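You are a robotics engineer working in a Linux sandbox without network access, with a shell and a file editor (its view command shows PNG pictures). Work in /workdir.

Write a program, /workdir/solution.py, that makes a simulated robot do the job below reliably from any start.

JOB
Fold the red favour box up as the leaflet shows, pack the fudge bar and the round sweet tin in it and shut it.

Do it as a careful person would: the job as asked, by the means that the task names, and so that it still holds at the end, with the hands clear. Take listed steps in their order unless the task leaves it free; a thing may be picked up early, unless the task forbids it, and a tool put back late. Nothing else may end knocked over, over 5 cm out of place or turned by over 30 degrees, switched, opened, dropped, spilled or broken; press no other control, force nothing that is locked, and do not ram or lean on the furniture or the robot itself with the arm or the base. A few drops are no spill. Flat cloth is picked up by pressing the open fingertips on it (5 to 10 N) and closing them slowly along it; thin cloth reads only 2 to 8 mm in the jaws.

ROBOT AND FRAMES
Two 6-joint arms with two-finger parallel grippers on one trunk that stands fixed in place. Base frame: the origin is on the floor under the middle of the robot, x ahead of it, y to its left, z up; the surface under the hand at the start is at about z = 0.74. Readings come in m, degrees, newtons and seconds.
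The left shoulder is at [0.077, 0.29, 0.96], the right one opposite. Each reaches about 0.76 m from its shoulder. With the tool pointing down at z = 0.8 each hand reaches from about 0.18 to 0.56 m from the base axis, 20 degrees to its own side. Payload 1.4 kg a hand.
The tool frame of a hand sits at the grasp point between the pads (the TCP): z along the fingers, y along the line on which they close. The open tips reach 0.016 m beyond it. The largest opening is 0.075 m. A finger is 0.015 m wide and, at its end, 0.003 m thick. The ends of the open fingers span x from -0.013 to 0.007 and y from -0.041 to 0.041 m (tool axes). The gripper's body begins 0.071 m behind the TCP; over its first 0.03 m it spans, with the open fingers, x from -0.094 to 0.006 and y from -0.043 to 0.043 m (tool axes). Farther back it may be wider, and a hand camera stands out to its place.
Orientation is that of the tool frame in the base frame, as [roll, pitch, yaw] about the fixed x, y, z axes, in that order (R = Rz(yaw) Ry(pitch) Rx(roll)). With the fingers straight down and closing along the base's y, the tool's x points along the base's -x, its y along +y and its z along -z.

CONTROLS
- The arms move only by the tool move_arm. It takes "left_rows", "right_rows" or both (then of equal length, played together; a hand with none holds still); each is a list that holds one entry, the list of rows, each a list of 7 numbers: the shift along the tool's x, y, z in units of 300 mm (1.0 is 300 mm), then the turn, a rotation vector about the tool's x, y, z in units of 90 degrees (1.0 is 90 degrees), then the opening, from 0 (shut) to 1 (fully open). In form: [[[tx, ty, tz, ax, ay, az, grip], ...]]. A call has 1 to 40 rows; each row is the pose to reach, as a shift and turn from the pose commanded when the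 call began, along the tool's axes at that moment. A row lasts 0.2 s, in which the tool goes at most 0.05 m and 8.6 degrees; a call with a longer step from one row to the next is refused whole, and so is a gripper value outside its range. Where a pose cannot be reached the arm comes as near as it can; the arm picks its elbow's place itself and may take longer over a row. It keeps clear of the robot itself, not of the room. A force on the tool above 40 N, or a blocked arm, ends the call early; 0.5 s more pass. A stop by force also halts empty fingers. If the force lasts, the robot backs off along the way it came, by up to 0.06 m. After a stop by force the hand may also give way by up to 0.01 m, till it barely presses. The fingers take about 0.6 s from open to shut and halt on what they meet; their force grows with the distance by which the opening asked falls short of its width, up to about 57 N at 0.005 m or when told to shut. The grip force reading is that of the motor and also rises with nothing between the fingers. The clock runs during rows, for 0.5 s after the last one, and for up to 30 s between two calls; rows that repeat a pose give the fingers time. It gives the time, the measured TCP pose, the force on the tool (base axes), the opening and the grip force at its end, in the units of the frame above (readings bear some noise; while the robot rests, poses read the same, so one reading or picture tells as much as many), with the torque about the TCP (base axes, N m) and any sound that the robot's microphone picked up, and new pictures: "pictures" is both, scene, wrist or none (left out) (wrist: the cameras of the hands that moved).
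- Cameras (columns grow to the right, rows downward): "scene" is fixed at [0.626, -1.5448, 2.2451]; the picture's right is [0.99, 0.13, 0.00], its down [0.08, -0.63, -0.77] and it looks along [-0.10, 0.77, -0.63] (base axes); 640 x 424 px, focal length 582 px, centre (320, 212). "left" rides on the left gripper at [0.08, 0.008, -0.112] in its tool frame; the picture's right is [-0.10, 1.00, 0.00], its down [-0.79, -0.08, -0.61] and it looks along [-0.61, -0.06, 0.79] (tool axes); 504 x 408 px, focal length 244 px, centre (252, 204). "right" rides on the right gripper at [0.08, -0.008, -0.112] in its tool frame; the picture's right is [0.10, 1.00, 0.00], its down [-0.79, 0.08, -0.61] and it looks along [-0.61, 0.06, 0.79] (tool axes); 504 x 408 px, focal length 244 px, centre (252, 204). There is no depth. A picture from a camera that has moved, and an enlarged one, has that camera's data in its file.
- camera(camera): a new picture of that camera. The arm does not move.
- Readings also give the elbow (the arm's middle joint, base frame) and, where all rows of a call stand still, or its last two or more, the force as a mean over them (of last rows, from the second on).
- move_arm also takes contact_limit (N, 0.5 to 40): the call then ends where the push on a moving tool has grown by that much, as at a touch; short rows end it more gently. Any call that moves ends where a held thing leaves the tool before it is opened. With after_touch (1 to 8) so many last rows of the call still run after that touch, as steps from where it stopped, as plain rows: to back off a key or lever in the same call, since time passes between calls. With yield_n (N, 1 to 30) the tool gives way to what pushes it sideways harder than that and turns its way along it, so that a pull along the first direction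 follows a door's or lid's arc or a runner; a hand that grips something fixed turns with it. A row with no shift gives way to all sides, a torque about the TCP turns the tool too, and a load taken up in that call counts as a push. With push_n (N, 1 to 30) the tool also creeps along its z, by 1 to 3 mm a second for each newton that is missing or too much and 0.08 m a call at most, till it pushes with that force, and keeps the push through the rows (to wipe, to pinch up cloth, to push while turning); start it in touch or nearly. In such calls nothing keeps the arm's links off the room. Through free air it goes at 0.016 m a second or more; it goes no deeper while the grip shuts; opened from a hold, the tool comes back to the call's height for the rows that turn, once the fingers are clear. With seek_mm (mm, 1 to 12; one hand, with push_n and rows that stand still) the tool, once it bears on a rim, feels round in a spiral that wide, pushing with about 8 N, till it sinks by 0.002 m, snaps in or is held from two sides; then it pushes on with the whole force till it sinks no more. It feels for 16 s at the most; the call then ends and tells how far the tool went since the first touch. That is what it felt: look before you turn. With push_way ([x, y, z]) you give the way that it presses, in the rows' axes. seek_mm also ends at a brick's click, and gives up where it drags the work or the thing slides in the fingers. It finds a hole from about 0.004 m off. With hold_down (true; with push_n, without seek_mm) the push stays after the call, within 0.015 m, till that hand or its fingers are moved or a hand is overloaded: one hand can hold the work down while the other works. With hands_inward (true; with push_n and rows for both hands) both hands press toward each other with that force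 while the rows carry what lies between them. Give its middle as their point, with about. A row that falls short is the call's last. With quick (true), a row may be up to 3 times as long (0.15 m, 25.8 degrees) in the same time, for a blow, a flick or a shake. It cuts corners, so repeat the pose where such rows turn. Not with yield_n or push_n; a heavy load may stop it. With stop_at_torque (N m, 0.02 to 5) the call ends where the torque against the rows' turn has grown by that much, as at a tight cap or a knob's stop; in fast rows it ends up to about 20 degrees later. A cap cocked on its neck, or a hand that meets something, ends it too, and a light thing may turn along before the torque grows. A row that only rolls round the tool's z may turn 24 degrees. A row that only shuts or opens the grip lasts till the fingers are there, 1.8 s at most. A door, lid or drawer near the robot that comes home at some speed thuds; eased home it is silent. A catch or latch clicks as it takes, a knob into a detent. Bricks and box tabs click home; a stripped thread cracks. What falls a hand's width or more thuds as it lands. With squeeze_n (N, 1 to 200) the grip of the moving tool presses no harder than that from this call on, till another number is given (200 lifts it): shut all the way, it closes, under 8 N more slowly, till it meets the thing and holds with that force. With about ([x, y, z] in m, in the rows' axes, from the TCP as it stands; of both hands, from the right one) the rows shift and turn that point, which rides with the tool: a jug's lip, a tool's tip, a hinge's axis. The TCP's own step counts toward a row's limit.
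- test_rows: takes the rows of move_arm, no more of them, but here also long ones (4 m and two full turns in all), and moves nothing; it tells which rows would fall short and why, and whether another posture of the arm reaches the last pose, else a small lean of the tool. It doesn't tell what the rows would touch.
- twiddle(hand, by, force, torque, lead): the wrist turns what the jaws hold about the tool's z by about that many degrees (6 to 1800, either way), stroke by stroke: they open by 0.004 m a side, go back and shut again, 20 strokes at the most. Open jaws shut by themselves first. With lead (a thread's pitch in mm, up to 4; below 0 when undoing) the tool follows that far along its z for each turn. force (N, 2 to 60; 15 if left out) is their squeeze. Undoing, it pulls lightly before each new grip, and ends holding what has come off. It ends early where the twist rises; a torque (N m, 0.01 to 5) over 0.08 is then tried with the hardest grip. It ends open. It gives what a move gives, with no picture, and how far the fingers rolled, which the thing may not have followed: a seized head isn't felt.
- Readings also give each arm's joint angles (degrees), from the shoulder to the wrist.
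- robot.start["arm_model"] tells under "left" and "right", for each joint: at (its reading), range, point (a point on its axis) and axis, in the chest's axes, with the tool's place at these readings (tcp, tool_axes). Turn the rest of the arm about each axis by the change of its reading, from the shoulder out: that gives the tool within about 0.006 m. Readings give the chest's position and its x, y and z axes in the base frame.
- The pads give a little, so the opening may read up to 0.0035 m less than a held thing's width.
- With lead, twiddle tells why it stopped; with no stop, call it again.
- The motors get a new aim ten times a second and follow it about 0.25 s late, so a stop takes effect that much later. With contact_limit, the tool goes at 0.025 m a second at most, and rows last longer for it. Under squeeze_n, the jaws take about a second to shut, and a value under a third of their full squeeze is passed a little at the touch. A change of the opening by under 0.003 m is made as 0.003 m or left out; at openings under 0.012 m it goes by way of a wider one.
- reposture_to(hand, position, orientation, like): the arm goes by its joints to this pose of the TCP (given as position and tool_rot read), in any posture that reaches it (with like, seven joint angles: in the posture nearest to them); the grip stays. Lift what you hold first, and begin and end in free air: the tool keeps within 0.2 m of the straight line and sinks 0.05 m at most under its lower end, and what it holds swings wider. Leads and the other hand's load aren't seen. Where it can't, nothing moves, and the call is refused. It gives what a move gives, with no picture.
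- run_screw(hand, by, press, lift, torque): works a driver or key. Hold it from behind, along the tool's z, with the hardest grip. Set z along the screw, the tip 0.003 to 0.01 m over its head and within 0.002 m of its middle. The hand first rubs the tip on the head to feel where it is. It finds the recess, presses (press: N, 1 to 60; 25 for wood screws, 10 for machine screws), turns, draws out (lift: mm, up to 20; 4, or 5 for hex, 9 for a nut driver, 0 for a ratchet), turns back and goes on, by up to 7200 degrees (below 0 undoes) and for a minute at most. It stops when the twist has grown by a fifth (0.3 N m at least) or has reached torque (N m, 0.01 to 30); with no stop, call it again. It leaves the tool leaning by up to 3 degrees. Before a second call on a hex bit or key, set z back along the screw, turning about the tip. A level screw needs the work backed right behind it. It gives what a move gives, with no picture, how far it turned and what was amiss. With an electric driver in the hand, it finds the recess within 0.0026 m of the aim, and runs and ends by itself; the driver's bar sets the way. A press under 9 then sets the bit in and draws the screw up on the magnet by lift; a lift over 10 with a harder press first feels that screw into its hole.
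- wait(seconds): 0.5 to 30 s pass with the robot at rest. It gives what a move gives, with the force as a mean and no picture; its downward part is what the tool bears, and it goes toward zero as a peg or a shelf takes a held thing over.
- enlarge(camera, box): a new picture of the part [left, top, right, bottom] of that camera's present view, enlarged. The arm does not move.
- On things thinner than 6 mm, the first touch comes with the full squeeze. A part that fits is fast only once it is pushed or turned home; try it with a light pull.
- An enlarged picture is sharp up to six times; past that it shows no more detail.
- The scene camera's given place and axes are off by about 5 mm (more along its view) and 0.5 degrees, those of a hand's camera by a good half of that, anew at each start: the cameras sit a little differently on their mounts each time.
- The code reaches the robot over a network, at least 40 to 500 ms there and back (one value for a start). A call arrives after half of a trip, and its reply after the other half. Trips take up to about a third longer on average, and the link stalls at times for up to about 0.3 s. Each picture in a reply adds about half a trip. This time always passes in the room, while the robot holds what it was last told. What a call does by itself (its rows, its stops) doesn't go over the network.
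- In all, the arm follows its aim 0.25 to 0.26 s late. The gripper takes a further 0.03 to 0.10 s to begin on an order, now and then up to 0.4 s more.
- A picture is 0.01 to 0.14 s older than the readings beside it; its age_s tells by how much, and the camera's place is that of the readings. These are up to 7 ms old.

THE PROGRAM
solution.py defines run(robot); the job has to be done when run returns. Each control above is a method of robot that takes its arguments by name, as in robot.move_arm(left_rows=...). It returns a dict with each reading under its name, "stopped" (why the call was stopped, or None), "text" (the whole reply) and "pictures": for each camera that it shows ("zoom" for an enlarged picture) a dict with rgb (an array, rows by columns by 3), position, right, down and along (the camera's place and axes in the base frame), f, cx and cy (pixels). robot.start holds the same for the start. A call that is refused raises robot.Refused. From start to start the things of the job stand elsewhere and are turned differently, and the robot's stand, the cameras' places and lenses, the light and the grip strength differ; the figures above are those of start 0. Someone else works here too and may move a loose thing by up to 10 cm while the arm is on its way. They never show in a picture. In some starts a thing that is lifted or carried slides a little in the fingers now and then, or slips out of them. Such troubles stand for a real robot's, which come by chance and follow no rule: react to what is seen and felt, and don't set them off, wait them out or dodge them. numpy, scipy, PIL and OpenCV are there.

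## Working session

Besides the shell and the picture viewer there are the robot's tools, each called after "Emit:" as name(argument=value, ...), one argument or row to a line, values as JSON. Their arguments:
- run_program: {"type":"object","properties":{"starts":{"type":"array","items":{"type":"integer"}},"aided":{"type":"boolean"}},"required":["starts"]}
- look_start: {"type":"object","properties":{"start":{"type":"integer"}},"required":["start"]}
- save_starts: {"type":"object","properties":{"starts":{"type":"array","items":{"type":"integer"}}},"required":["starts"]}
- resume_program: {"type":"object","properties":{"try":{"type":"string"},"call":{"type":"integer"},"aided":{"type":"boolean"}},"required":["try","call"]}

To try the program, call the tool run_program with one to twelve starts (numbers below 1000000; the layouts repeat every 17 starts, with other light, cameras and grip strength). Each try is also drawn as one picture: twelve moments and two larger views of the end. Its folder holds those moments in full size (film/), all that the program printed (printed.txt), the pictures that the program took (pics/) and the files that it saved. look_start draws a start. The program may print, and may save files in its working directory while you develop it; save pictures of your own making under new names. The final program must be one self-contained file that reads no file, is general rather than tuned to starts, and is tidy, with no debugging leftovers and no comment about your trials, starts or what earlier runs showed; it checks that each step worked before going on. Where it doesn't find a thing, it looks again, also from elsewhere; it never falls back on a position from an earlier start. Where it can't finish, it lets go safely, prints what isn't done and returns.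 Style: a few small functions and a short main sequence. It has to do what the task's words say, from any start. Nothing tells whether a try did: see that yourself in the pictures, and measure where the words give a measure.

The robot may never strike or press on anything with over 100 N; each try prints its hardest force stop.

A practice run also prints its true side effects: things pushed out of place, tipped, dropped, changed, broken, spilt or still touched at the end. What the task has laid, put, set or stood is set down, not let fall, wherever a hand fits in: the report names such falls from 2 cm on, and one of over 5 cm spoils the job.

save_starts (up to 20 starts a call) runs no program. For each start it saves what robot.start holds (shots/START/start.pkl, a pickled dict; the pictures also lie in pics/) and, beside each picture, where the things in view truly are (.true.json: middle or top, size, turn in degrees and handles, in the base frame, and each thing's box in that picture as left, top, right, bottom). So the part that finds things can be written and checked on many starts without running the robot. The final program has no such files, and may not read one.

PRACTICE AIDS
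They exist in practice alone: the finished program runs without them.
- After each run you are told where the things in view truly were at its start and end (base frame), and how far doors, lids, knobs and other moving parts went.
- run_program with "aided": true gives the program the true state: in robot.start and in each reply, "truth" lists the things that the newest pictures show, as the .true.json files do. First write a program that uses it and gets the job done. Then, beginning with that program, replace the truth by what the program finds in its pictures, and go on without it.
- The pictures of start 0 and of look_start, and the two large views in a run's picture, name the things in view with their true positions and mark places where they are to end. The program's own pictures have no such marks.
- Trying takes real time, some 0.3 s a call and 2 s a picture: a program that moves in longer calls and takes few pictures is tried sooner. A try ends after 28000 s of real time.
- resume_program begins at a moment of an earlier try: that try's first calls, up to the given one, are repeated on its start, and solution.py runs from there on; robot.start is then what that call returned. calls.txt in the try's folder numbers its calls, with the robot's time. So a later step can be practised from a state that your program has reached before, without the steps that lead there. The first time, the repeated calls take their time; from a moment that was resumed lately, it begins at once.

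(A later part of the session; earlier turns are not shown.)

```bash
cd /workdir/dev; sed -n 1,175p src/h_main.py; awk '/^\. 551/{f=1} f' ../runs/085_start83/log.txt | cut -c1-150 | head -40
```

```text
# ---------------------------------------------------------------- packing

LID_FLAPS = np.concatenate([np.linspace(mm(x, -65, 10), mm(*end, 10)) for x in (-98, 98) for end in ((0, -65), (x, 65))])


def seen_in_box(arm, name):
    """Look down into the box for a pale patch that the other thing does not account for, and note how it lies."""
    rig, (other,) = arm.rig, set(GOODS) - {name}
    watch(arm, apply(rig.box, mm(0, -60, 270)), apply(rig.box, 0.06 * Y), point=rig.tracker.mounts[arm.hand][:3, 3])
    view = rig.view(arm.hand)
    grid = apply(rig.box, level_grid((rig.room.things[name][2, 3] - TABLE) * Z, 0.08, 0.002) * (1, 0.7, 1))
    pale = rectify(view, rig.tracker.camera(view, rig.tracker.state), ~view.red, grid) > 0.5
    pale = ndimage.median_filter(pale, 7) & (rig.room.gap_to(other, grid) > 0.012)
    if pale.mean() < 0.04:
        return False
    along = np.linalg.eigh(np.cov(grid[pale].T))[1][:, -1] if name == "fudge bar" else rig.box[:3, 0]
    rig.room.things[name] = pose(grid[pale].mean(0), bearing(along[1], along[0]) * Z)
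    return True


def reach_to(arm, places):
    return norm((places - FOOT[arm.hand])[..., :2], axis=-1)


def places_in_box(rig, name):
    """Poses that a thing may have in the box: beside the other thing or, if that lies in the way, on it."""
    other, = set(GOODS) - {name}
    place = rig.box @ pose((-0.036 * np.sign((inv(rig.box) @ rig.room.things[other])[0, 3]), 0.004, CARD / 2))
    height = SIZES[name][2] + SIZES[other][2] * (rig.room.gap_to(other, place[:3, 3]) < 0.027)
    return place @ pose(height * Z) @ spin(Z, (78, 90, 102, 258, 270, 282) if name == "fudge bar" else range(0, 360, 30))


def places_at_hand(arm):
    """Poses for the load on the nearest bare spot of the table that is in easy reach and clear of the box's last place."""
    room, spots = arm.rig.room, PLAN[::2, ::2].reshape(-1, 3)
    free = np.min([room.gap(spots), room.to_edge[cell_of(spots)], 0.66 - reach_to(arm, spots), spots[:, 0] - 0.2,
                   norm((spots - np.mean(SHUT_ZONE[:2], 0))[:, :2], axis=1) - 0.13], 0)
    spot = spots[(norm(spots - arm.tool[:3, 3], axis=1) - 10 * free.clip(max=0.08)).argmin()]
    return pose(spot + SIZES[arm.load] * Z) @ spin(Z, range(0, 360, 15))


def drawn_back(grips, height):
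    """These grips raised by this height, on a way halfway between straight up and back along the fingers."""
    way = Z - grips[..., :3, 2]
    return pose(height * way / way[..., 2:]) @ grips


def grip_choices(arm, name):
    """Sets of grips on a thing: first those that also do in the box, then makeshift ones, off its middle or askew."""
    length, width, height = SIZES[name]
    grips = tips_at((0.005 - height) * Z, closing_along(Y)[closing_along(Y)[:, 2, 2] < -cos(52)])
    puts = places_in_box(arm.rig, name)[:, None] @ grips
    costs = sum(arm.strain(Step(pose(above * Z) @ puts, width + 0.014, holding=True))[1].sum(0) for above in (0.085, 0))
    costs = costs.reshape(-1, len(grips)).min(0)
    choices = [grips[costs < costs.min() + 10]]
    for off_middle, skew in ((0.25, 1), (0.5, 1), (0.5, 20), (0.2, 30), (0.65, 1)):
        ends = pose(np.outer((-off_middle, 0, off_middle), (length - width) * X) + 0.003 * Z)[:, None]
        choices.append(((ends @ spin(Z, (-skew, skew))).reshape(-1, 1, 4, 4) @ grips).reshape(-1, 4, 4))
    return choices


def plan_grip(arm, name):
    """Steps to hover over a thing and to get round it, with the elbow well bent if possible; None if there are none."""
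    picks = arm.rig.room.things[name] @ spin(Z, range(0, 180, 180 if name == "fudge bar" else 10))
    choices = [picks[:, None] @ grips for grips in grip_choices(arm, name)]
    for least_bend in (36, 29):
        for poses in choices:
            arm.makeshift, bent = poses is not choices[0], poses[arm.solve(poses, 1)[..., 2] > least_bend]
            with suppress(Failed):
                if len(bent):
                    return arm.plan(*(Step(drawn_back(bent, above), JAWS, holding=True) for above in (0.055, 0)), limit=110)
    return None


def nudge(arm, name):
    """Push the far end of a long thing away with the shut fingertips, so that its near end swings toward the arm."""
    things, (length, width, height) = arm.rig.room.things, SIZES[name]
    end, side, _ = np.sign(apply(inv(things[name]), FOOT[arm.hand]))
    pivot = pose(length / 4 * end * X)
    *way, things[name] = things[name] @ pivot @ spin(Z, end * side * np.array([0, 0, 0, 25, 50, 45, 50])) @ inv(pivot)
    above, down, *push = arm.plan(*(Step(tips_at(apply(T, (-0.35 * length * end, (width / 2 + off) * side, up - height))))
                                    for T, off, up in zip(way, mm(25, 25, 0, 0, 0, 20), mm(60, 8, 8, 8, 8, 60))))
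    arm.travel(above)
    arm.move(down)
    arm.trim()
    arm.move(*push, pace=0.006)
    locate(arm.rig, name)


def pick_up(arm, name):
    """Hover over a thing on the table, look at it closely and take it. A flat line of sight tells little of its distance."""
    rig, planned, steps = arm.rig, arm.rig.room.things[name], plan_grip(arm, name)
    if not steps:
        raise Failed(f"the {name} cannot be gripped where it lies")
    arm.travel(steps[0])
    rig.sight(name, planned[:3, 3], 0.09)
    sight, shift = unit((planned - arm.tool @ rig.tracker.mounts[arm.hand])[:3, 3]), (rig.room.things[name] - planned)[:3, 3]
    shift[:2] -= np.clip(1.5 - 4 * sight[2]**2, 0, 1) * (sight @ shift) * sight[:2]
    turn = (turn_of(inv(planned) @ rig.room.things[name])[2] + 90) % 180 - 90
    if norm(shift) > 0.02 or abs(turn) > 10:
        raise Failed(f"the {name} has moved")
    rig.room.things[name] = pose(shift) @ planned @ spin(Z, turn)
    take(arm, name, rig.room.things[name] @ inv(planned) @ steps[1].pose)


def take(arm, name, grip):
    """Go down round a thing, grip it lightly and lift it."""
    for height in (0.025, 0):
        arm.move(Step(drawn_back(grip, height), JAWS))
        arm.trim()
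    arm.grip_lightly(Step(grip), SQUEEZE[name])
    arm.load, arm.grasp = name, inv(pose(arm.rig.room.things[name][:3, 3], bearing(-grip[0, 1], grip[1, 1]) * Z)) @ grip
    arm.grasp[1, 3] = 0
    arm.move(Step(drawn_back(grip, 0.04)))


def set_down(arm, places):
    """Set the load down at one of these poses and lift the hand off it. Held by one end it may hang, so it is drawn out flat."""
    overhang = -3 * apply(arm.grasp, TIP * Z) * X
    *arc, down, off = approach(arm, *(Step(places @ pose(share * overhang + height * Z) @ arm.grasp, holding=True)
                                      for share, height in ((1, 0.085), (0.4, 0.06), (0, 0.015), (0, 0), (0, 0.085))))
    arm.move(*arc)
    arm.trim()
    arm.move(Step(down.pose, 0, -2 * Z), pace=0.004)
    arm.rig.room.things[arm.load] = down.pose @ inv(arm.grasp)
    arm.load, jaws = None, arm.width + 0.014
    arm.move(*(step._replace(jaws=jaws) for step in (down, down, off)), squeeze_n=200)


def take_from_wall(arm, name):
    """Take a thing in the box up again if it lies where the lid's flaps go and the hand can get at it."""
    if arm.rig.room.gap_to(name, apply(arm.rig.box, LID_FLAPS)).min() < 0.008 and (steps := plan_grip(arm, name)):
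        with suppress(Failed):
            arm.travel(steps[0])
            take(arm, name, steps[1].pose)
            arm.makeshift = False


def bring_to_hand(arm, name):
    """Fetch a thing that lies awkwardly or at the edge of the arm's reach, with the box out of the way."""
    rig, place, is_long = arm.rig, arm.rig.room.things[name][:3, 3], name == "fudge bar"
    loose = not arm.load and norm((place - rig.box[:3, 3])[:2]) > 0.09
    if loose and (is_long and reach_to(arm, place) > 0.645 or not plan_grip(arm, name)):
        carry(arm.other, ASIDE_ZONE)
        locate(rig, name)
        if is_long and not plan_grip(arm, name):
            nudge(arm, name)
        pick_up(arm, name)
    if arm.load:
        set_down(arm, places_at_hand(arm))


def pack(arm):
    """Put the nearer of the goods that are still outside into the box; one that lies awkwardly is first brought to hand."""
    rig = arm.rig
    name = arm.load or min(rig.unpacked, key=lambda good: reach_to(arm, rig.room.things[good][:3, 3]))
    if not arm.load:
        bring_to_hand(arm, name)
        carry(arm, SHUT_ZONE, 3)
    for hand in rig.arms:
        let_go(hand)
    stand_by(arm.other)
    rig.look()
    for _ in range(4):
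        if not arm.load and norm((rig.room.things[name] - rig.box)[:2, 3]) < 0.17 and seen_in_box(arm, name):
            take_from_wall(arm, name)
            if not arm.load:
                return rig.unpacked.remove(name)
        if not arm.load:
            locate(rig, name)
            pick_up(arm, name)
        set_down(arm, places_at_hand(arm) if arm.makeshift else places_in_box(rig, name))
    raise Failed(f"the {name} is not in the box")

. 551 p_lightly r 36 -20 12 e -1 2 1 F 0 0 1 w43.7/9  
. 552 p_lightly r 36 -20 11 e -1 2 1 F 0 -1 3 w43.7/8  
. 553 take r 35 -31 49 e -1 1 -2 F 0 4 -3 w43.7/8  
! plan set_down r 0:c752 2:c16 3:h3269
+ 557 look confirm 0.86* (417 132 -42) tf:38 rlw:83 llw:88
Trying again: the box has moved.
. 558 ear_hands l -219 68 236 e 0 0 -2 F -1 -1 -2 w74.9/0  
+ 562 look attempt 0.77 (417 132 -42) tf:43 rlw:83 llw:89
+ 566 look pack 0.75 (417 133 -42) tf:45 rlw:83 llw:89
Trying again: the right hand cannot reach its work.
. 567 ear_hands l -218 70 238 e 1 0 0 F 0 1 2 w74.9/0  
+ 571 look attempt 0.76 (417 133 -42) tf:43 rlw:83 llw:89
+ 575 look pack 0.74 (417 133 -42) tf:45 rlw:83 llw:89
! <run_path>.Failed: the right hand cannot reach its work
. 575  l -220 71 238 e 0 0 0 F 0 0 -1 w74.9/0  
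. 575  r 27 7 93 e 0 -1 -1 F 0 -3 -1 w43.7/8  
```

```bash
cd /workdir/dev; cat > /tmp/e.py <<'E'
from ed import *
show('f','carry');show('f','pin');show('f','drag')
E
./py /tmp/e.py; sed -n 95,154p src/d_room.py; for s in 085_start81 084_start64; do echo == $s; awk '/^MARK sur/{f=1} /^MARK back/{f=0} /^Trying/{f=0} f' ../runs/$s/log.txt | grep -E "^[+?!M]" | cut -c1-110; done
```

```text
def carry(arm, zone, slack=1):
    """Take the box by its front wall to a free place in this zone; once its walls are locked, just off the table."""
    rig, place = arm.rig, free_place(arm.rig, *zone)
    for _ in range(3):
        if not box_is_at(rig, place, slack):
            hold(arm)
            stand_by(arm.other)
            way = way_to(rig, place, [pose(0.006 * Z * ("left outer wall" in rig.locked)), tipping(arm, 7)])
            grasp = inv(rig.box) @ arm.goal
            rig.expect_box(way[-1])
            arm.move(*(Step(T @ grasp) for T in way))
            arm.move(Step(pose(0.001 * Z) @ rig.box @ grasp), pace=0.005)
            settle(arm)
            hold(arm)
            rig.look()
    if not box_is_at(rig, place, 3):
        raise Failed("the box does not follow the hand")
def pin(arm, spots, panels=None):
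    """Press the card down at one of these spots (mm), keeping clear of these poses of the panels."""
    poses = np.concatenate([tips_at(apply(arm.rig.box, mm(*spot, 1.4))) for spot in spots])
    down, = arm.begin(Step(pose(0.035 * Z) @ poses), Step(poses, 0, -10 * Z, panels=panels, holding=True))
    arm.bear_down(down, 24)
def drag(arm, zone):
    """Slide the flat blank into this zone under the fingertips. It lags behind them, and turns like a trailer."""
    rig, place, inertia = arm.rig, free_place(arm.rig, *zone), 0.033
    spots = mm(*[(x, y, 1.4) for x, y in ((0, 55), *product((-70, 70), (-30, 100, 225)), (-150, 0), (150, 0))] * 3)
    shares, misses = np.repeat((1, 0.6, 0.3), len(spots) // 3)[:, None], np.zeros(len(spots))
    for slack in np.linspace(1.5, 3, 8):
        if box_is_at(rig, place, slack):
            return
        starts, goals = apply(rig.box, spots), apply(on_table(*place), spots)
        levers, strokes = starts - starts[0], shares * (goals - starts)
        turns = np.degrees(np.cross(levers, strokes)[:, 2] / (inertia + norm(levers, axis=1)**2))
        boxes = pose(starts + strokes) @ spin(Z, turns) @ pose(-starts) @ rig.box
        awkward = np.maximum(abs(norm(starts - FOOT[arm.hand], axis=1) - 0.47) - 0.11, 0.27 - starts[:, 0]).clip(0)
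        costs = crowding(rig, np.c_[boxes[:, :2, 3], turn_of(rig.box)[2] + turns]) + awkward / 0.001
        best = (costs + (misses + norm(apply(boxes, spots) - goals, axis=2).mean(1)) / 0.003).argmin()
        stroke, ahead = strokes[best], unit(strokes[best])
        hands = gliding(arm, starts[best], ahead)
        _, *steps = approach(arm, Step(pose(0.03 * Z) @ hands),
                             *(Step(pose(shift) @ hands, 0, 7 * ahead - 15 * Z, holding=True) for shift in (0 * Z, stroke + 0.007 * ahead)))
        rig.expect_box(boxes[best])
        down = arm.bear_down(steps[0], 15)
        arm.move(*(Step(step.pose, 0, 7 * ahead - down * Z) for step in steps), pace=0.012)
        arm.move(Step(steps[1].pose), Step(pose(0.06 * Z) @ steps[1].pose))
        rig.look()
        misses += (spots == spots[best]).all(1) * max(0, norm((rig.box - boxes[best])[:3, 3]) - 0.015)
    raise Failed("the box does not follow the hand")
            votes, weight = np.nan_to_num([rectify(view, eye, image, PLAN) for image in maps]), 0.1 if view.camera == "scene" else 1
            self.votes[:4] += np.maximum(weight, 0.3 * votes[1]) * votes
            self.votes[4] += weight * bright_rims(rectify(view, eye, rgb[..., 1] - rgb[..., 2], PLAN + SIZES["board"] * Z))

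    def survey(self, panels):
        """Draw the plan. Of the tall things, the leaflet has red on it and leans back; a wall goes on beside the robot."""
        seen, bare, pale, red, rims = self.votes
        blank = np.min([beside(name, apply(inv(T), PLAN)) for name, T in panels.items()], 0) < 0.015
        bare = blank | ndimage.binary_closing(blank | (bare > 0.3 * seen), iterations=3)
        score, self.things["board"] = best_outline("board", rims / (seen + 1), PLAN + SIZES["board"] * Z)
        if score < 0.25:
            raise Failed("the board with the goods is not to be seen")
        board = self.gap_to("board", PLAN) < 0.03
        covered = ndimage.binary_opening(~bare & ~board & (pale > 0.5 * seen) & (PLAN[..., 0] > 0.28))
        patches = ndimage.label(covered & (depth_in(depth_in(covered) > 0.025) > -0.08))[0]
        tall = (patches > 0) & (np.bincount(patches.ravel())[patches] * CELL**2 > 0.012)
        leaflet = depth_in(bare | board | (red <= 0.15 * seen)) < depth_in(~tall).clip(0) + 0.13
        wall = (tall & ~leaflet & (abs(PLAN[..., 1]) > 0.38))[cell_of(np.maximum(PLAN, (0.42, -1, 0)))]
        self.to_edge, self.to_tall = depth_in(bare | board), depth_in(~tall & ~wall)
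        nearest = sorted(PLAN[leaflet & tall] - panels["floor"][:3, 3], key=norm)[:150]
        self.lean = 0.48 * leaflet[..., None] * unit(sum(nearest, 0 * X))

    def gap_to(self, name, points):
        outside = abs(apply(inv(self.things[name]), points) + SIZES[name] * Z / 2) - SIZES[name] / 2
        return norm(outside.clip(0), axis=-1) + outside[..., :2].max(-1).clip(max=0) * (outside[..., 2] < 0)

    def locate(self, name, view, eye, centre, reach):
        """Find a thing within reach of this place, on the board or beside it."""
        grid, camera = level_grid(centre, reach, 0.0015), eye[:3, 3]
        sides = SIZES[name][2] * (camera - centre)[:2] / (camera[2] - TABLE)
        bare = PLAN[(self.to_edge > 0.02) & (self.gap_to("board", PLAN) > 0.03)][None, ::3]
        colours, table = (rectify(view, eye, log_colours(view, 0.8), points) for points in (grid, bare))
        if np.isnan(table).all():
            raise Failed("the table is not to be seen")
        colours -= np.nanmedian(table[table[..., 2] >= np.nanmedian(table[..., 2])], 0)
        card = ndimage.maximum_filter(ndimage.minimum_filter(view.red, 15), 23)
        beyond = camera + (grid - camera) * (camera[2] - TABLE) / (camera - centre)[2]
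        colours[(self.to_edge[cell_of(beyond)] < 0.005) | (rectify(view, eye, card, grid) > 0)] = np.nan
        for other in self.things.keys() - {name, "board"}:
            colours[self.gap_to(other, grid) < 0.005] = np.nan
        red, green, blue = np.moveaxis(colours, 2, 0)
        white, printed = ndimage.maximum_filter(np.nan_to_num(green), 30), norm(slopes(red), axis=0)
        paper = 2 * green.clip(-1, 0.2) - 2 * (red < white - 0.9) - 6 * (red - blue - 0.12).clip(0, 0.25)
        looks = (np.nan_to_num(1.5 * printed**2 + paper),) if name == "fudge bar" else (printed, red < white - 1)
        score, top = best_outline(name, bright_rims(blue), grid, sides, *looks)
        unmoved = name in self.things and norm((top - self.things[name])[:2, 3]) < 0.012
        if score < LEAST_FIT[name] - 0.35 * unmoved:
            raise Failed(f"the {name} is not to be seen")
        on_board = self.gap_to("board", np.r_[top[:2, 3], TABLE + 0.001]) < 0
        level = TABLE + on_board * SIZES["board"][2] + SIZES[name][2]
        top[:3, 3] += (top[:3, 3] - camera) * (level - top[2, 3]) / (top[2, 3] - camera[2])
        self.things[name] = top

    def gap(self, points, leeway=0):
        """How far these points are from the robot's trunk and, with this leeway, from what is on the table."""
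        return np.min([self.to_tall[cell_of(points - self.lean[cell_of(points)] * (points[..., 2:] - TABLE))] + leeway,
                       *(self.gap_to(name, points) + leeway for name in self.things),
                       *(norm(points - points.clip(*block), axis=-1) for block in TRUNK)], 0)


== 085_start81
MARK sur 47 t=84 (350 255 -62) 
+ 52 look confirm 0.94 (350 254 -62) 
+ 65 look ratchet_front 0.89 (346 253 -61) fw:20
+ 69 look confirm 0.91 (346 252 -61) fw:20
+ 80 look ratchet_front 0.84 (345 252 -62) fw:35
+ 93 look carry 0.93 (356 212 -75) fw:80
+ 99 look overfold_front 0.94 (354 212 -75) fw:82
MARK front 100 t=173 (354 212 -75) fw:75
+ 104 look take_hold 0.90 (355 210 -75) fw:77
? plan take_hold l 1:j18
+ 108 look confirm 0.90 (355 210 -75) fw:77
! plan pin r 1:c670
+ 122 look overfold_front 0.90 (352 196 -76) fw:83 bw:6
== 084_start64
MARK sur 47 t=81 (350 257 -62) 
+ 52 look confirm 0.95 (350 256 -62) 
+ 64 look ratchet_front 0.88 (350 256 -62) fw:20
+ 68 look confirm 0.89 (350 256 -62) fw:20
+ 79 look ratchet_front 0.86 (349 256 -62) fw:34
+ 92 look carry 0.96 (356 214 -75) fw:82
+ 98 look overfold_front 0.97 (353 214 -75) fw:83
MARK front 99 t=168 (353 214 -75) fw:75
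+ 103 look take_hold 0.89 (354 212 -75) fw:75
? plan take_hold l 0:h20 1:j25h62
+ 107 look confirm 0.81 (354 212 -75) fw:75
+ 116 look carry 0.88 (361 209 -80) fw:81
+ 124 look carry 0.89 (360 207 -81) fw:81
? plan pin r 1:c22
+ 138 look overfold_front 0.82 (358 203 -82) fw:83 bw:24
+ 146 look carry 0.85 (354 181 -86) fw:82 bw:24
+ 154 look carry 0.88 (364 182 -88) fw:82 bw:24
? plan fold_back_wall r 1:c15
+ 166 look confirm 0.82 (364 182 -87) fw:79 bw:24
+ 173 look take_hold 0.90 (365 182 -87) fw:79 bw:61
+ 177 look confirm 0.84 (364 182 -88) fw:79 bw:61
```

```bash
cd /workdir/runs; grep -h "inbox" 08[245]_*/log.txt | awk '{print $4,$5,$6,$7,$9}' | sed 's/ True//' | sort | tr '\n' ';'; grep -n "^SIZES\|^SQUEEZE" ../dev/src/*.py; cat ../dev/rm.py | head -20
```

```text
fudge -32 5 -89;fudge -32 9 -93;fudge -33 -2 -91;fudge -33 -5 -90;fudge -33 3 -90;fudge -33 6 -87;fudge -34 -5 -83;fudge -34 0 -91;fudge -34 0 -91;fudge -34 3 -89;fudge -34 5 -89;fudge -34 5 -90;fudge -35 0 -91;fudge -35 3 -86;fudge -35 6 -88;fudge -36 -1 -90;fudge -36 -1 -90;fudge -36 7 -91;fudge -37 6 -90;fudge -38 1 -89;fudge 33 4 -89;fudge 34 -2 -90;fudge 35 2 -91;fudge 36 3 -89;fudge 36 5 -89;fudge 37 0 -90;fudge 37 0 -92;fudge 38 -1 -91;fudge 38 -10 -96;fudge 38 2 -90;sweet -30 3 0;sweet -33 0 0;sweet -34 -1 0;sweet -34 -2 0;sweet -34 -3 0;sweet -34 0 0;sweet -35 1 0;sweet -35 1 0;sweet -36 -1 0;sweet -36 -1 0;sweet -38 -1 0;sweet 33 3 0;sweet 34 -1 0;sweet 34 0 0;sweet 35 0 0;sweet 35 0 0;sweet 36 -2 0;sweet 36 -2 0;sweet 36 0 0;sweet 36 0 0;sweet 36 2 0;sweet 36 3 0;sweet 36 6 0;sweet 37 -1 0;sweet 37 1 0;sweet 37 1 0;sweet 38 -1 0;sweet 38 -2 0;sweet 38 -2 0;sweet 39 -3 0;sweet 39 2 0;../dev/src/d_room.py:3:SIZES = {"board": mm(140, 220, 9), "fudge bar": mm(90, 44, 19), "sweet tin": mm(54, 54,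 20)}
../dev/src/d_room.py:5:SQUEEZE = {"fudge bar": 5, "sweet tin": 12}
from ld import *
I=[];R={}
for s in(0,2,3,5,7,8,10,11,12,13,15,16):
    room=Room();r=None;o=''
    for k,f in enumerate(looks(f'051_start{s}')[:8]):
        r=replay(f,r,**({} if k else dict(first=1,far=.35,turn=180)));t=r.tracker;o+=f'{len(r.good)}{len(r.trusted)} '
        for v in r.good:
            if v.camera in r.trusted: room.add(v,t.camera(v,t.state),r.box)
    try: room.survey(r.panels())
    except Failed as e: print(s,e);continue
    sc=0;bare=room.to_edge>0;R[s]=room.__dict__
    g=np.mean([r.st['T'][n]['centre'] for n in('fudge bar','round sweet tin')],0)
    print(s,np.round(bearing(*room.lean.sum((0,1))[1::-1])),end="; ")
    seen,b,p,_,_=room.votes
    I.append(np.stack([255*(room.to_tall<0)+200*norm(room.lean,axis=2),200*b/(seen+1e-6)+55*bare,255*(room.gap_to('board',PLAN+.005*Z)<0)+60*(seen==0)],-1).clip(0,255)[50:260,40:320][::-1,::-1])
[r.pop('votes') for r in R.values()];pickle.dump(R,open('rooms.pkl','wb'));grid(I,4,scale=1)
```

```bash
cd /workdir/dev; cat > /tmp/e.py <<'E'
from ed import *
for n in ('crowding','free_place','box_is_at','way_to'):
    for f in 'fe':
        try: show(f,n);break
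        except TypeError: pass
E
./py /tmp/e.py; cat fake.py; for d in ../runs/08[245]_*; do echo -n "${d##*start}:$(grep -m1 -B14 'ift_floor' $d/log.txt | grep -E '^\+|plan pin r' | tail -2 | grep -oE '\(.*\)|c[0-9]+$' | tail -2 | tr '\n' ' '|sed -E 's/\(.*\) \(/(/') "; done
```

```text
def crowding(rig, places, hands=(), lift=np.eye(4)):
    """How badly the box, and hands at these points of its frame (mm), would lack room at each x, y and yaw."""
    card = np.concatenate([apply(inv(rig.box) @ T, RIMS[name][0][::3]) for name, T in rig.panels().items()])
    poses = on_table(*places.T) @ lift
    gaps = [rig.room.gap(apply(poses, card), 0.017), *(rig.room.gap(apply(poses, mm(hand)), 0.005) for hand in hands)]
    gaps += [rig.room.to_edge[cell_of(apply(poses, 0.8 * PANELS["floor"].outline))]]
    return sum(((0.03 - gap.min(1)).clip(0) / 0.011)**3 for gap in gaps)
def free_place(rig, low, high, *hands):
    """An x, y and yaw for the box, in or near this range, that is close by and has room for hands at these points."""
    here, slack = rig.tracker.state[SLIDE], np.array([0.03, 0.05, 16])
    places = np.r_[[here], RANDOM.uniform(low - slack, high + slack, (5000, 3))]
    costs = crowding(rig, places, hands) + norm((places - places.clip(low, high)) / (0.01, 0.02, 5), axis=1)**2
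    return places[(costs + norm((places - here) / (0.1, 0.1, 30), axis=1) + 0.5 * (places != here).any(1)).argmin()]
def box_is_at(rig, place, slack=1):
    return (abs(place - rig.tracker.state[SLIDE]) < np.multiply(slack, (0.008, 0.01, 3))).all()
def way_to(rig, place, lifts):
    """Poses that lead the box to this x, y and yaw past the things round it, with the first of these lifts that will do."""
    here = rig.tracker.state[SLIDE]
    detours = RANDOM.normal(0, 0.3 * norm((place - here) / (1, 1, 250)), (600, 3)).clip(-0.08, 0.08)
    turns = (here + place) / 2 + detours * (1, 1, 250)
    ways = np.r_[np.linspace(here, turns, 6), np.linspace(turns, place, 6)[1:]]
    strides = norm(np.diff(ways, axis=0) / (0.01, 0.01, 2.5), axis=2)
    costs = [60 * rank + sum(stride * (0.1 * stride + crowding(rig, places, [(0, -125, 115)], lift))
                             for stride, places in zip(strides, ways[1:-1])) for rank, lift in enumerate(lifts)]
    rank, best = divmod(np.argmin(costs), len(turns))
    return on_table(*ways[:, best].T) @ lifts[rank]
"""dry run of planning code on a mark with an ideal robot: fake.py RUN_startN mark 'code'"""
from ld import *
st=pickle.load(open(f'/workdir/runs/{sys.argv[1]}/mark_{sys.argv[2]}.pkl','rb'))
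rig=Rig.__new__(Rig);rig.__dict__.update(st['rig']);rig.readings=st['readings']
rig.tracker=Tracker.__new__(Tracker);rig.tracker.__dict__.update(st['tracker']);rig.room=Room();rig.room.__dict__.update(st['room'])
L,R=rig.left,rig.right=rig.arms=Arm.__new__(Arm),Arm.__new__(Arm)
for a,d in zip(rig.arms,st['arms']): a.__dict__.update(d);a.rig=rig
def follow(a,rows,**o):
    a.aim=rows[-1][0];T=a.command=link_poses(a.hand,a.aim)[-1];r=rig.readings
    r[a.hand+'_position']=T[:3,3];r[a.hand+'_tool_rot']=Rotation.from_matrix(T[:3,:3]).as_euler('xyz',degrees=True);r[a.hand+'_gripper_width']=max(rows[-1][2],SIZES[a.load][1] if a.load else 0)
    B=inv(rig.box)@a.tool;print(' ',sys._getframe(2).f_code.co_name,a.hand[0],np.round(apply(B,TIP*Z)*1000),B[:3,2])
Arm.follow=follow;Rig.look=lambda *a:[];Rig.sight=lambda *a:None;Arm.trim=lambda a:None
exec(sys.argv[3])
51:(352 134 -87)  52:(352 226 -76) c649  53:(349 224 -83)  54:(354 65 -86)  55:(356 143 -85)  56:(340 196 -97)  57:(362 165 -87)  58:(346 198 -81) c23  59:(343 198 -89)  60:(373 170 -86)  61:(356 178 -91)  62:(361 177 -90)  63:(358 180 -87)  64:(360 207 -81) c22  65:(363 159 -87)  66:(353 177 -86)  67:(358 174 -87)  68:(358 138 -86)  69:(343 228 -80) c27  70:(348 227 -83) c16  71:(340 47 -86)  72:(353 146 -86)  86:(345 228 -80) c25  87:(346 214 -82) c21  73:(342 196 -98)  74:(362 163 -86)  75:(366 195 -81) c25  76:(339 201 -90)  77:(366 167 -88)  78:(351 162 -85)  79:(361 185 -87)  80:(367 166 -88)  81:(355 210 -75) c670  82:(358 177 -86)  83:(350 181 -85)  84:(365 166 -87)  
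```

```bash
cd /workdir/runs/085_start81; ls film; sed -n 108,120p calls.txt | cut -c1-120; grep -n "ift_floor" log.txt | head -20 | cut -c1-80; grep -E "^(153|183|2[0-9][0-9])" calls.txt | grep -E "^(153|183|21[0-9]|24[0-9])" | cut -c1-60
```

```text
00_0s.png
01_29s.png
02_51s.png
03_74s.png
04_101s.png
05_129s.png
06_156s.png
07_201s.png
08_252s.png
09_316s.png
10_398s.png
11_485s.png
108 183.2 s camera
109 186.8 s move_arm
110 187.9 s move_arm
111 193.6 s move_arm
112 195.0 s move_arm
113 196.0 s move_arm
114 201.1 s move_arm
115 203.2 s move_arm
116 207.4 s move_arm
117 210.5 s move_arm
118 213.3 s wait
119 216.4 s move_arm
120 216.8 s enlarge
55:. 114 ift_floor l -56 -35 109 e 0 -2 1 F -4 2 0 w2.3/55  
56:. 115 ift_floor r 97 105 59 e 0 3 0 F -1 1 -2 w0.0/37  
57:. 116 ift_floor l -45 -71 34 e 10 0 3 F -2 1 4 w2.3/55  
79:. 153 ift_floor l -54 -26 106 e -1 -3 1 F -6 2 -1 w2.3/55  
80:. 154 ift_floor r 92 97 57 e 0 1 0 F 0 1 -2 w0.0/38  
81:. 155 ift_floor l -46 -63 35 e 7 -2 3 F -2 1 2 w2.0/55  
97:. 183 ift_floor l -56 -36 109 e -1 -3 1 F -4 2 0 w2.3/55  
98:. 184 ift_floor r 95 103 60 e -1 2 1 F 0 1 -1 w0.0/39  
99:. 185 ift_floor l -48 -72 32 e 8 -2 2 F -1 1 2 w2.0/55  
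116:. 214 ift_floor l -56 -37 109 e -1 -4 1 F -5 2 0 w2.3/55  
117:. 215 ift_floor r 98 103 57 e 0 2 0 F 0 0 -2 w0.0/39  
118:. 216 ift_floor l -47 -72 32 e 8 -2 2 F -2 2 2 w2.0/54  
134:. 244 ift_floor l -56 -37 109 e -1 -4 2 F -5 2 0 w2.3/55  
135:. 245 ift_floor r 97 104 61 e 1 3 1 F 1 0 -1 w0.0/42  
136:. 246 ift_floor l -47 -72 33 e 9 -1 3 F -2 1 2 w2.0/55  
153 275.6 s move_arm
183 340.6 s move_arm
210 398.1 s move_arm
211 399.5 s move_arm
212 400.6 s move_arm
213 401.7 s move_arm
214 406.8 s move_arm
215 408.8 s move_arm
216 412.6 s move_arm
217 415.8 s move_arm
218 418.6 s wait
219 421.4 s move_arm
240 455.5 s move_arm
241 461.0 s move_arm
242 462.5 s move_arm
243 463.5 s move_arm
244 468.6 s move_arm
245 470.4 s move_arm
246 474.3 s move_arm
247 477.4 s move_arm
248 480.2 s wait
249 483.1 s move_arm
```

View /workdir/runs/085_start81/film.png

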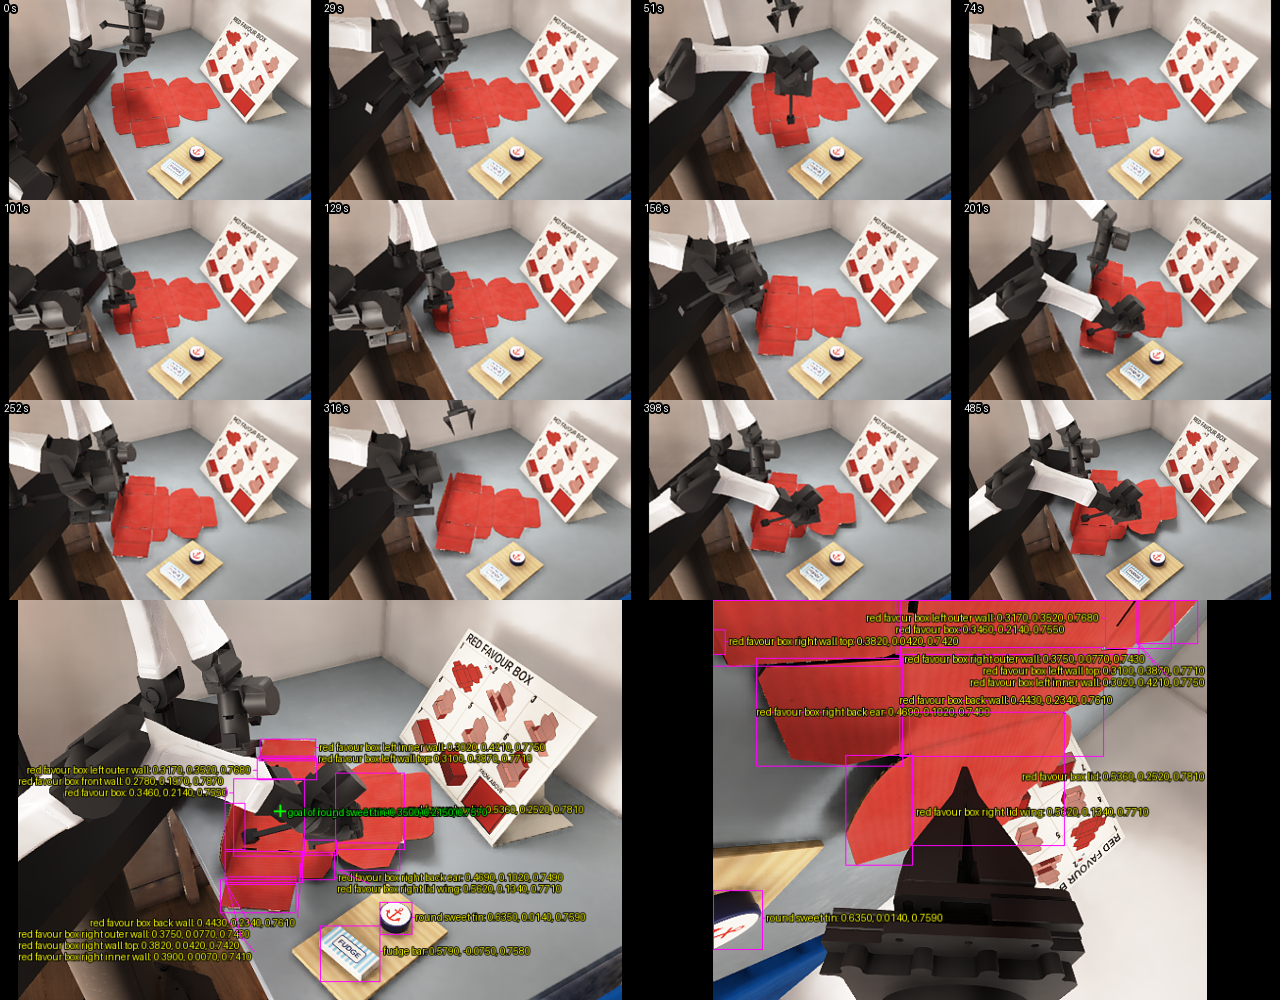

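```bash
cd /workdir/dev; ./py fake.py 085_start81 front '
def swung(angle): return rig.panels({"back wall": angle, "front wall": 82 - angle**2 / 110}, crease @ spin(X, -angle) @ inv(crease))
for b in ((.355,.21,-75),(.352,.226,-76),(.36,.24,-70),(.345,.228,-80),(.36,.18,-87),(.342,.196,-98)):
    rig.expect_box(on_table(*b));crease=rig.hinge("back wall");o=[]
    for spot in ((92,90),(92,100),(92,110),(92,120),(60,110),(115,95),(135,95)):
        poses=tips_at(apply(rig.box, mm(*spot, 1.4)))
        c=R.strain(Step(poses,0,-10*Z,panels=swung(np.array([0,76])),holding=True))[1];i=c.sum(0).argmin()
        o.append("%s j%d c%d h%d"%(spot,*c[:,i]))
    print(b,"; ".join(o))
'; grep -n "def gaps" -A16 src/c_motion.py; grep -n "^ATTITUDES" -B1 -A3 src/*.py
```

```text
(0.355, 0.21, -75) (92, 90) j0 c673 h0; (92, 100) j2 c662 h0; (92, 110) j0 c15 h434; (92, 120) j0 c7 h273; (60, 110) j11 c16 h72; (115, 95) j7 c26 h0; (135, 95) j1 c27 h2
(0.352, 0.226, -76) (92, 90) j0 c658 h0; (92, 100) j2 c655 h0; (92, 110) j2 c8 h242; (92, 120) j0 c6 h246; (60, 110) j0 c652 h0; (115, 95) j26 c22 h0; (135, 95) j3 c23 h0
(0.36, 0.24, -70) (92, 90) j1 c737 h0; (92, 100) j2 c651 h0; (92, 110) j0 c657 h23; (92, 120) j0 c664 h0; (60, 110) j1 c654 h23; (115, 95) j0 c706 h0; (135, 95) j0 c711 h0
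(0.345, 0.228, -80) (92, 90) j34 c3 h402; (92, 100) j0 c12 h72; (92, 110) j5 c22 h64; (92, 120) j0 c21 h38; (60, 110) j2 c0 h72; (115, 95) j0 c10 h8; (135, 95) j1 c2 h0
(0.36, 0.18, -87) (92, 90) j0 c6 h0; (92, 100) j0 c0 h0; (92, 110) j0 c0 h1; (92, 120) j0 c4 h0; (60, 110) j5 c0 h0; (115, 95) j0 c1 h0; (135, 95) j0 c0 h0
(0.342, 0.196, -98) (92, 90) j0 c0 h0; (92, 100) j0 c0 h0; (92, 110) j0 c0 h0; (92, 120) j0 c0 h0; (60, 110) j0 c0 h0; (115, 95) j0 c0 h0; (135, 95) j0 c0 h0
197:    def gaps(self, links, width, panels):
198-        """How far each ball of this arm is from the card, and from the other arm and the room."""
199-        big = BALL_RADIUS > 0.005
200-        others = hull(self.other.links(self.other.joints), self.other.width)[big]
201-        balls = hull(links, self.width if self.load else width).reshape(-1, 3)
202-        card = [distance_to_panel(name, T, balls) for name, T in (panels or self.rig.panels()).items()]
203-        berth = np.resize(0.03 - BALL_MARGIN, len(balls))
204-        hard = [(cdist(balls, others) - (BALL_RADIUS + BALL_BERTH)[big]).min(1) - np.resize(BALL_BERTH, len(balls)),
205-                balls[:, 2] - TABLE, self.rig.room.gap(balls, berth) - berth]
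206-        return np.reshape([np.min(card, 0), np.min(hard, 0)], (2, -1, len(BALL_RADIUS))) - BALL_RADIUS
207-
208-    def strain(self, step):
209-        """The joint angles for each pose of a step, and its costs: in the joints, near card and near hard things."""
210-        poses = (pose(-0.003 * unit(step.force) * (not step.holding)) @ step.pose).reshape(-1, 4, 4)
211-        joints = joints_for(self.hand, poses)
212-        links = link_poses(self.hand, joints)
213-        give = np.degrees(joint_torques(links, apply(poses, step.point), step.force) / STIFFNESS)
src/c_motion.py-6-IMPOSSIBLE = 1e4
src/c_motion.py:7:ATTITUDES = np.array([spin(Z, side) @ spin(Y, 180 - tilt) @ spin(Z, roll + side) for tilt in range(0, 100, 12)
src/c_motion.py-8-                      for side in np.arange(0, 360, 360 / max(1, round(30 * sin(tilt)))) for roll in range(0, 360, 20)])
src/c_motion.py-9-
src/c_motion.py-10-
```

```bash
cd /workdir/dev; cp -r src /tmp/src085; cat > /tmp/e.py <<'E'
from ed import *
show('c','begin');show('c','grip_lightly');show('c','lose_load');show('e','confirm');show('e','locate')
E
./py /tmp/e.py;  ./py fake.py 085_start81 front '
def swung(angle): return rig.panels({"back wall": angle, "front wall": 82 - angle**2 / 110}, crease @ spin(X, -angle) @ inv(crease))
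for b in ((.355,.21,-75),(.352,.226,-76),(.353,.228,-78),(.359,.226,-78),(.355,.215,-73),(.345,.23,-72)):
    rig.expect_box(on_table(*b));crease=rig.hinge("back wall");o=[]
    for spot in ((92,90),(105,92),(115,90),(115,96),(115,102),(128,90),(128,96)):
        poses=tips_at(apply(rig.box, mm(*spot, 1.4)))
        c=R.strain(Step(poses,0,-10*Z,panels=swung(np.array([0,40,76])),holding=True))[1];i=c.sum(0).argmin()
        o.append("%s j%d c%d h%d"%(spot,*c[:,i]))
    print(b,"; ".join(o))
'
```

```text
    def begin(self, *steps):
        """Plan these steps, travel to the first and return the others."""
        first, *others = self.plan(*steps)
        self.travel(first)
        return others
    def grip_lightly(self, step, force):
        """Close the jaws with this force, and wait till they have come to rest."""
        self.move(step, squeeze_n=force)
        for _ in range(8):
            before = self.width
            self.move(step, step)
            if before - self.width < 0.001:
                break
    def lose_load(self):
        name, self.load = self.load, None
        self.restart()
        if norm((self.tool - self.rig.room.things[name])[:2, 3]) > 0.07:
            self.rig.room.things[name] = pose((*self.tool[:2, 3], TABLE + SIZES[name][2]))
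        raise Failed(f"the {name} is not in the hand")
def confirm(rig):
    """Look again, and return the small shift that the box turns out to have from where it was thought to be."""
    before = rig.box
    rig.look()
    if norm(apply(rig.box, PANELS["floor"].outline) - apply(before, PANELS["floor"].outline), axis=1).max() > 0.018:
        raise Failed("the box has moved")
    return rig.box @ inv(before)
def locate(rig, name):
    """Find a thing with the right hand's camera: close to where it was, or else round the board from other sides."""
    board = rig.room.things["board"] @ pose(SIZES[name] * Z)
    last = rig.room.things.get(name, board)
    for near, side, height, reach in ((last, 0, 0.13, 0.1), (last, 0, 0.22, 0.2), (last, 50, 0.11, 0.12),
                                      (board, 70, 0.2, 0.25), (board, -70, 0.2, 0.3)):
        with suppress(Failed):
            watch(rig.right, viewpoint(rig.right, near[:3, 3], side, height), near[:3, 3] + 0.04 * Z)
            return rig.sight(name, near[:3, 3], reach)
    raise Failed(f"the {name} is not to be seen")
(0.355, 0.21, -75) (92, 90) j10 c704 h0; (105, 92) j9 c643 h0; (115, 90) j2 c660 h0; (115, 96) j9 c22 h0; (115, 102) j55 c8 h0; (128, 90) j0 c661 h0; (128, 96) j3 c22 h0
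(0.352, 0.226, -76) (92, 90) j23 c725 h0; (105, 92) j39 c642 h17; (115, 90) j7 c652 h2; (115, 96) j35 c20 h0; (115, 102) j4 c31 h121; (128, 90) j2 c653 h0; (128, 96) j8 c19 h0
(0.353, 0.228, -78) (92, 90) j0 c715 h0; (105, 92) j18 c27 h28; (115, 90) j3 c639 h3; (115, 96) j14 c12 h0; (115, 102) j2 c28 h112; (128, 90) j24 c23 h0; (128, 96) j3 c13 h0
(0.359, 0.226, -78) (92, 90) j0 c715 h0; (105, 92) j58 c635 h2; (115, 90) j9 c639 h0; (115, 96) j44 c15 h0; (115, 102) j6 c28 h178; (128, 90) j2 c640 h0; (128, 96) j9 c13 h0
(0.355, 0.215, -73) (92, 90) j0 c743 h0; (105, 92) j50 c670 h0; (115, 90) j16 c666 h0; (115, 96) j1 c746 h0; (115, 102) j7 c666 h0; (128, 90) j9 c664 h0; (128, 96) j27 c30 h0
(0.345, 0.23, -72) (92, 90) j0 c736 h0; (105, 92) j0 c743 h0; (115, 90) j17 c653 h0; (115, 96) j4 c689 h64; (115, 102) j0 c695 h3; (128, 90) j10 c654 h0; (128, 96) j0 c650 h38
```

```bash
cd /workdir/dev; cat > /tmp/e.py <<'E'
from ed import *
sub('g','''    """Start the back crease: with the back wall pinned, swing the floor up by the front wall."""''',
'''    """Start the back crease: with the back wall pinned, or its ear if the box lies askew, swing the floor up by the front wall."""''')
sub('g','''    pin(arm.other, [(92, 90)], swung(np.array([0, 76])))
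''','''    if turn_of(rig.box)[2] < -79.5:
        pin(arm.other, [(92, 90)], swung(np.array([0, 76])))
    else:
        pin(arm.other, [(105, 92), (115, 96), (128, 96)], swung(np.array([0, 40, 76])))
''')
sub('h','''    take(arm, name, rig.room.things[name] @ inv(planned) @ steps[1].pose)
''','''    grip = rig.room.things[name] @ inv(planned) @ steps[1].pose
    take(arm, name, grip)
    arm.move(Step(drawn_back(grip, 0.04)))
''')
sub('h','''"""Go down round a thing, grip it lightly and lift it."""''','''"""Go down round a thing and grip it lightly."""''')
sub('h','''    arm.grasp[1, 3] = 0
    arm.move(Step(drawn_back(grip, 0.04)))
''','''    arm.grasp[1, 3] = 0


def release(arm, down, off):
    """Lower the load till the hand is at the first pose, let go and move off to the second."""
    arm.trim()
    arm.move(Step(down, 0, -2 * Z), pace=0.004)
    arm.rig.room.things[arm.load] = down @ inv(arm.grasp)
    arm.load, jaws = None, arm.width + 0.014
    arm.move(Step(down, jaws), Step(down, jaws), Step(off, jaws), squeeze_n=200)
''')
sub('h','''    arm.move(*arc)
    arm.trim()
    arm.move(Step(down.pose, 0, -2 * Z), pace=0.004)
    arm.rig.room.things[arm.load] = down.pose @ inv(arm.grasp)
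    arm.load, jaws = None, arm.width + 0.014
    arm.move(*(step._replace(jaws=jaws) for step in (down, down, off)), squeeze_n=200)
''','''    arm.move(*arc)
    release(arm, down.pose, off.pose)
''')
fn('h','''def shift_from_wall(arm, name):
    """Shift a thing in the box toward its place if it lies where the lid's flaps go and the hand can get at it."""
    rig = arm.rig
    if rig.room.gap_to(name, apply(rig.box, LID_FLAPS)).min() < 0.006 and (steps := plan_grip(arm, name)):
        way = (places_in_box(rig, name)[0] - rig.room.things[name])[:3, 3] * (1, 1, 0)
        shifted = pose(min(0.015, norm(way)) * unit(way)) @ steps[1].pose
        arm.travel(steps[0])
        take(arm, name, steps[1].pose)
        arm.move(*(Step(pose(0.008 * Z) @ T) for T in (steps[1].pose, shifted)), pace=0.005)
        release(arm, shifted, drawn_back(shifted, 0.07))
''','take_from_wall')
fn('h','''def pack(arm):
    """Put the nearer of the goods that are still outside into the box; one that lies awkwardly is first brought to hand."""
    rig = arm.rig
    name = arm.load or min(rig.unpacked, key=lambda good: reach_to(arm, rig.room.things[good][:3, 3]))
    bring_to_hand(arm, name)
    carry(arm, SHUT_ZONE, 3)
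    for hand in rig.arms:
        let_go(hand)
    stand_by(arm.other)
    rig.look()
    for _ in range(4):
        if norm((rig.room.things[name] - rig.box)[:2, 3]) < 0.17 and seen_in_box(arm, name):
            shift_from_wall(arm, name)
            return rig.unpacked.remove(name)
        locate(rig, name)
        pick_up(arm, name)
        set_down(arm, places_at_hand(arm) if arm.makeshift else places_in_box(rig, name))
    raise Failed(f"the {name} is not in the box")
''')
sub('h','''that is in easy reach and clear of the box's last place."""''','''that is in easy reach and clear of the box and of its last place."""''')
sub('h','''                   norm((spots - np.mean(SHUT_ZONE[:2], 0))[:, :2], axis=1) - 0.13], 0)''',
'''                   *(norm((spots - box)[:, :2], axis=1) - 0.13 for box in (arm.rig.box[:3, 3], np.mean(SHUT_ZONE[:2], 0)))], 0)''')
E
./py /tmp/e.py; grep -n "take_from_wall\|'take'\|set_down" harness.py exp.py | cut -c1-150; ./py fake.py 085_start83 p1 '
rig.room.things["fudge bar"]=rig.box@pose(mm(38,-14,22),-96*Z)
shift_from_wall(R,"fudge bar");print(np.round((inv(rig.box)@rig.room.things["fudge bar"])[:3,3]*1000))
' | tail; python3 go.py real 81 back from=front@085 set="RETRY=1;ONCE=()"
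```

```text
exp.py:40:    pick_up(a,n);tell('picked');set_down(a,places_at_hand(a));tell('set')
  shift_from_wall r [ 35. -38.  66.] [ 0.1  0.4 -0.9]
  take r [ 36. -31.  36.] [ 0.1  0.4 -0.9]
  take r [ 37. -25.  11.] [ 0.1  0.4 -0.9]
  grip_lightly r [ 37. -25.  11.] [ 0.1  0.4 -0.9]
  grip_lightly r [ 37. -25.  11.] [ 0.1  0.4 -0.9]
  shift_from_wall r [ 35. -11.  19.] [ 0.1  0.4 -0.9]
  release r [ 35. -11.  11.] [ 0.1  0.4 -0.9]
  release r [ 33. -27.  81.] [ 0.1  0.4 -0.9]
[37.  1. 22.]
resume try 085_start81 call 100
```

```bash
tail -c 200 /workdir/solution.py | tail -2 | cut -c1-80; grep -c "shift_from_wall" /workdir/solution.py
```

```text
sTw3fC9AFncolQrSi0wKjOD20JMlObLzyjpbz6rrsjCD9T6fyBP9Avkxr427vDd+2pwXcda7126yPHAt
RETRY=1;ONCE=()
2
```

Emit:
resume_program(
  try="085_start81",
  call=100,
  aided=false,
)

```text
start 81: the program ran to its end; ended at 320 s after 65 calls; force stops 0; side effects: favour front is still touched; picture: runs/086_start81/film.png
truly, at the start (base frame, m): red favour box middle [0.354, 0.257, 0.741], turned -62.0 degrees; fudge bar middle [0.577, -0.054, 0.758], turned -26.0 degrees; red favour box inside top [0.358, 0.259, 0.743], turned -62.0 degrees; round sweet tin middle [0.629, 0.037, 0.759], turned -30.0 degrees; red favour box front wall middle [0.267, 0.211, 0.741], turned to 0.0 degrees (shut 90.0, open 0.0); red favour box left front ear middle [0.204, 0.33, 0.741], turned to -0.0 degrees (shut 90.0, open 0.0); red favour box left outer wall middle [0.288, 0.382, 0.741], turned to 0.0 degrees (shut 90.0, open 0.0); red favour box back wall middle [0.442, 0.304, 0.741], turned to -0.0 degrees (shut 90.0, open 0.0); red favour box left wall top middle [0.271, 0.413, 0.741], turned to 0.0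 degrees (shut 90.0, open 0.0); red favour box right front ear middle [0.332, 0.092, 0.741], turned to -0.0 degrees (shut 90.0, open 0.0); red favour box right outer wall middle [0.421, 0.133, 0.741], turned to 0.0 degrees (shut 90.0, open 0.0); red favour box left back ear middle [0.377, 0.422, 0.741], turned to 0.0 degrees (shut 90.0, open 0.0); red favour box left inner wall middle [0.254, 0.444, 0.741], turned to 0.0 degrees (shut 90.0, open 0.0); red favour box right wall top middle [0.438, 0.102, 0.741], turned to 0.0 degrees (shut 90.0, open 0.0); red favour box right back ear middle [0.504, 0.185, 0.741], turned to 0.0 degrees (shut 90.0, open 0.0); red favour box right inner wall middle [0.455, 0.07, 0.741], turned to 0.0 degrees (shut 90.0, open 0.0)
truly, at the end (base frame, m): red favour box middle [0.344, 0.188, 0.742], turned -86.0 degrees; fudge bar middle [0.577, -0.058, 0.758], turned -26.0 degrees; red favour box inside top [0.348, 0.188, 0.743], turned -86.0 degrees; round sweet tin middle [0.629, 0.033, 0.759], turned -30.0 degrees; red favour box front wall middle [0.271, 0.183, 0.773], turned to 78.5 degrees (shut 90.0, open 0.0); red favour box right front ear middle [0.28, 0.049, 0.772], turned to -1.1 degrees (shut 90.0, open 0.0); red favour box right outer wall middle [0.353, 0.047, 0.742], turned to 0.0 degrees (shut 90.0, open 0.0); red favour box right wall top middle [0.356, 0.011, 0.742], turned to 0.6 degrees (shut 90.0, open 0.0); red favour box right inner wall middle [0.358, -0.024, 0.742], turned to -0.0 degrees (shut 90.0, open 0.0); red favour box back wall middle [0.427, 0.193, 0.77], turned to 60.7 degrees (shut 90.0, open 0.0); red favour box right back ear middle [0.434, 0.059, 0.769], turned to 0.3 degrees (shut 90.0, open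 0.0); red favour box left front ear middle [0.262, 0.318, 0.772], turned to -1.1 degrees (shut 90.0, open 0.0); red favour box right lid wing middle [0.482, 0.075, 0.857], turned to 0.5 degrees (shut 90.0, open 0.0); red favour box left outer wall middle [0.335, 0.329, 0.742], turned to 0.0 degrees (shut 90.0, open 0.0); red favour box lid middle [0.473, 0.196, 0.855], turned to 0.8 degrees (shut 90.0, open 0.0); red favour box left lid wing middle [0.466, 0.317, 0.856], turned to 0.1 degrees (shut 90.0, open 0.0)
truly, parts that move: red favour box front wall turns from 90 (shut) to 0 (open) degrees: 0 at the start, 0 to 136.9 on the way, 78.5 at the end; red favour box left front ear turns from 90 (shut) to 0 (open) degrees: -0 at the start, -3.3 to -0 on the way, -1.1 at the end; red favour box left outer wall turns from 90 (shut) to 0 (open) degrees: 0 at the start, 0 to 0.1 on the way, 0 at the end; red favour box back wall turns from 90 (shut) to 0 (open) degrees: -0 at the start, -0.1 to 122.5 on the way, 60.7 at the end; red favour box left wall top turns from 90 (shut) to 0 (open) degrees: 0 at the start, -0.1 to 0 on the way, 0 at the end; red favour box right front ear turns from 90 (shut) to 0 (open) degrees: -0 at the start, -3.3 to 0.1 on the way, -1.1 at the end; red favour box right outer wall turns from 90 (shut) to 0 (open) degrees: 0 at the start, -0.1 to 1.8 on the way, 0 at the end; red favour box left back ear turns from 90 (shut) to 0 (open) degrees: 0 at the start, 0 to 0.3 on the way, 0.2 at the end
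```

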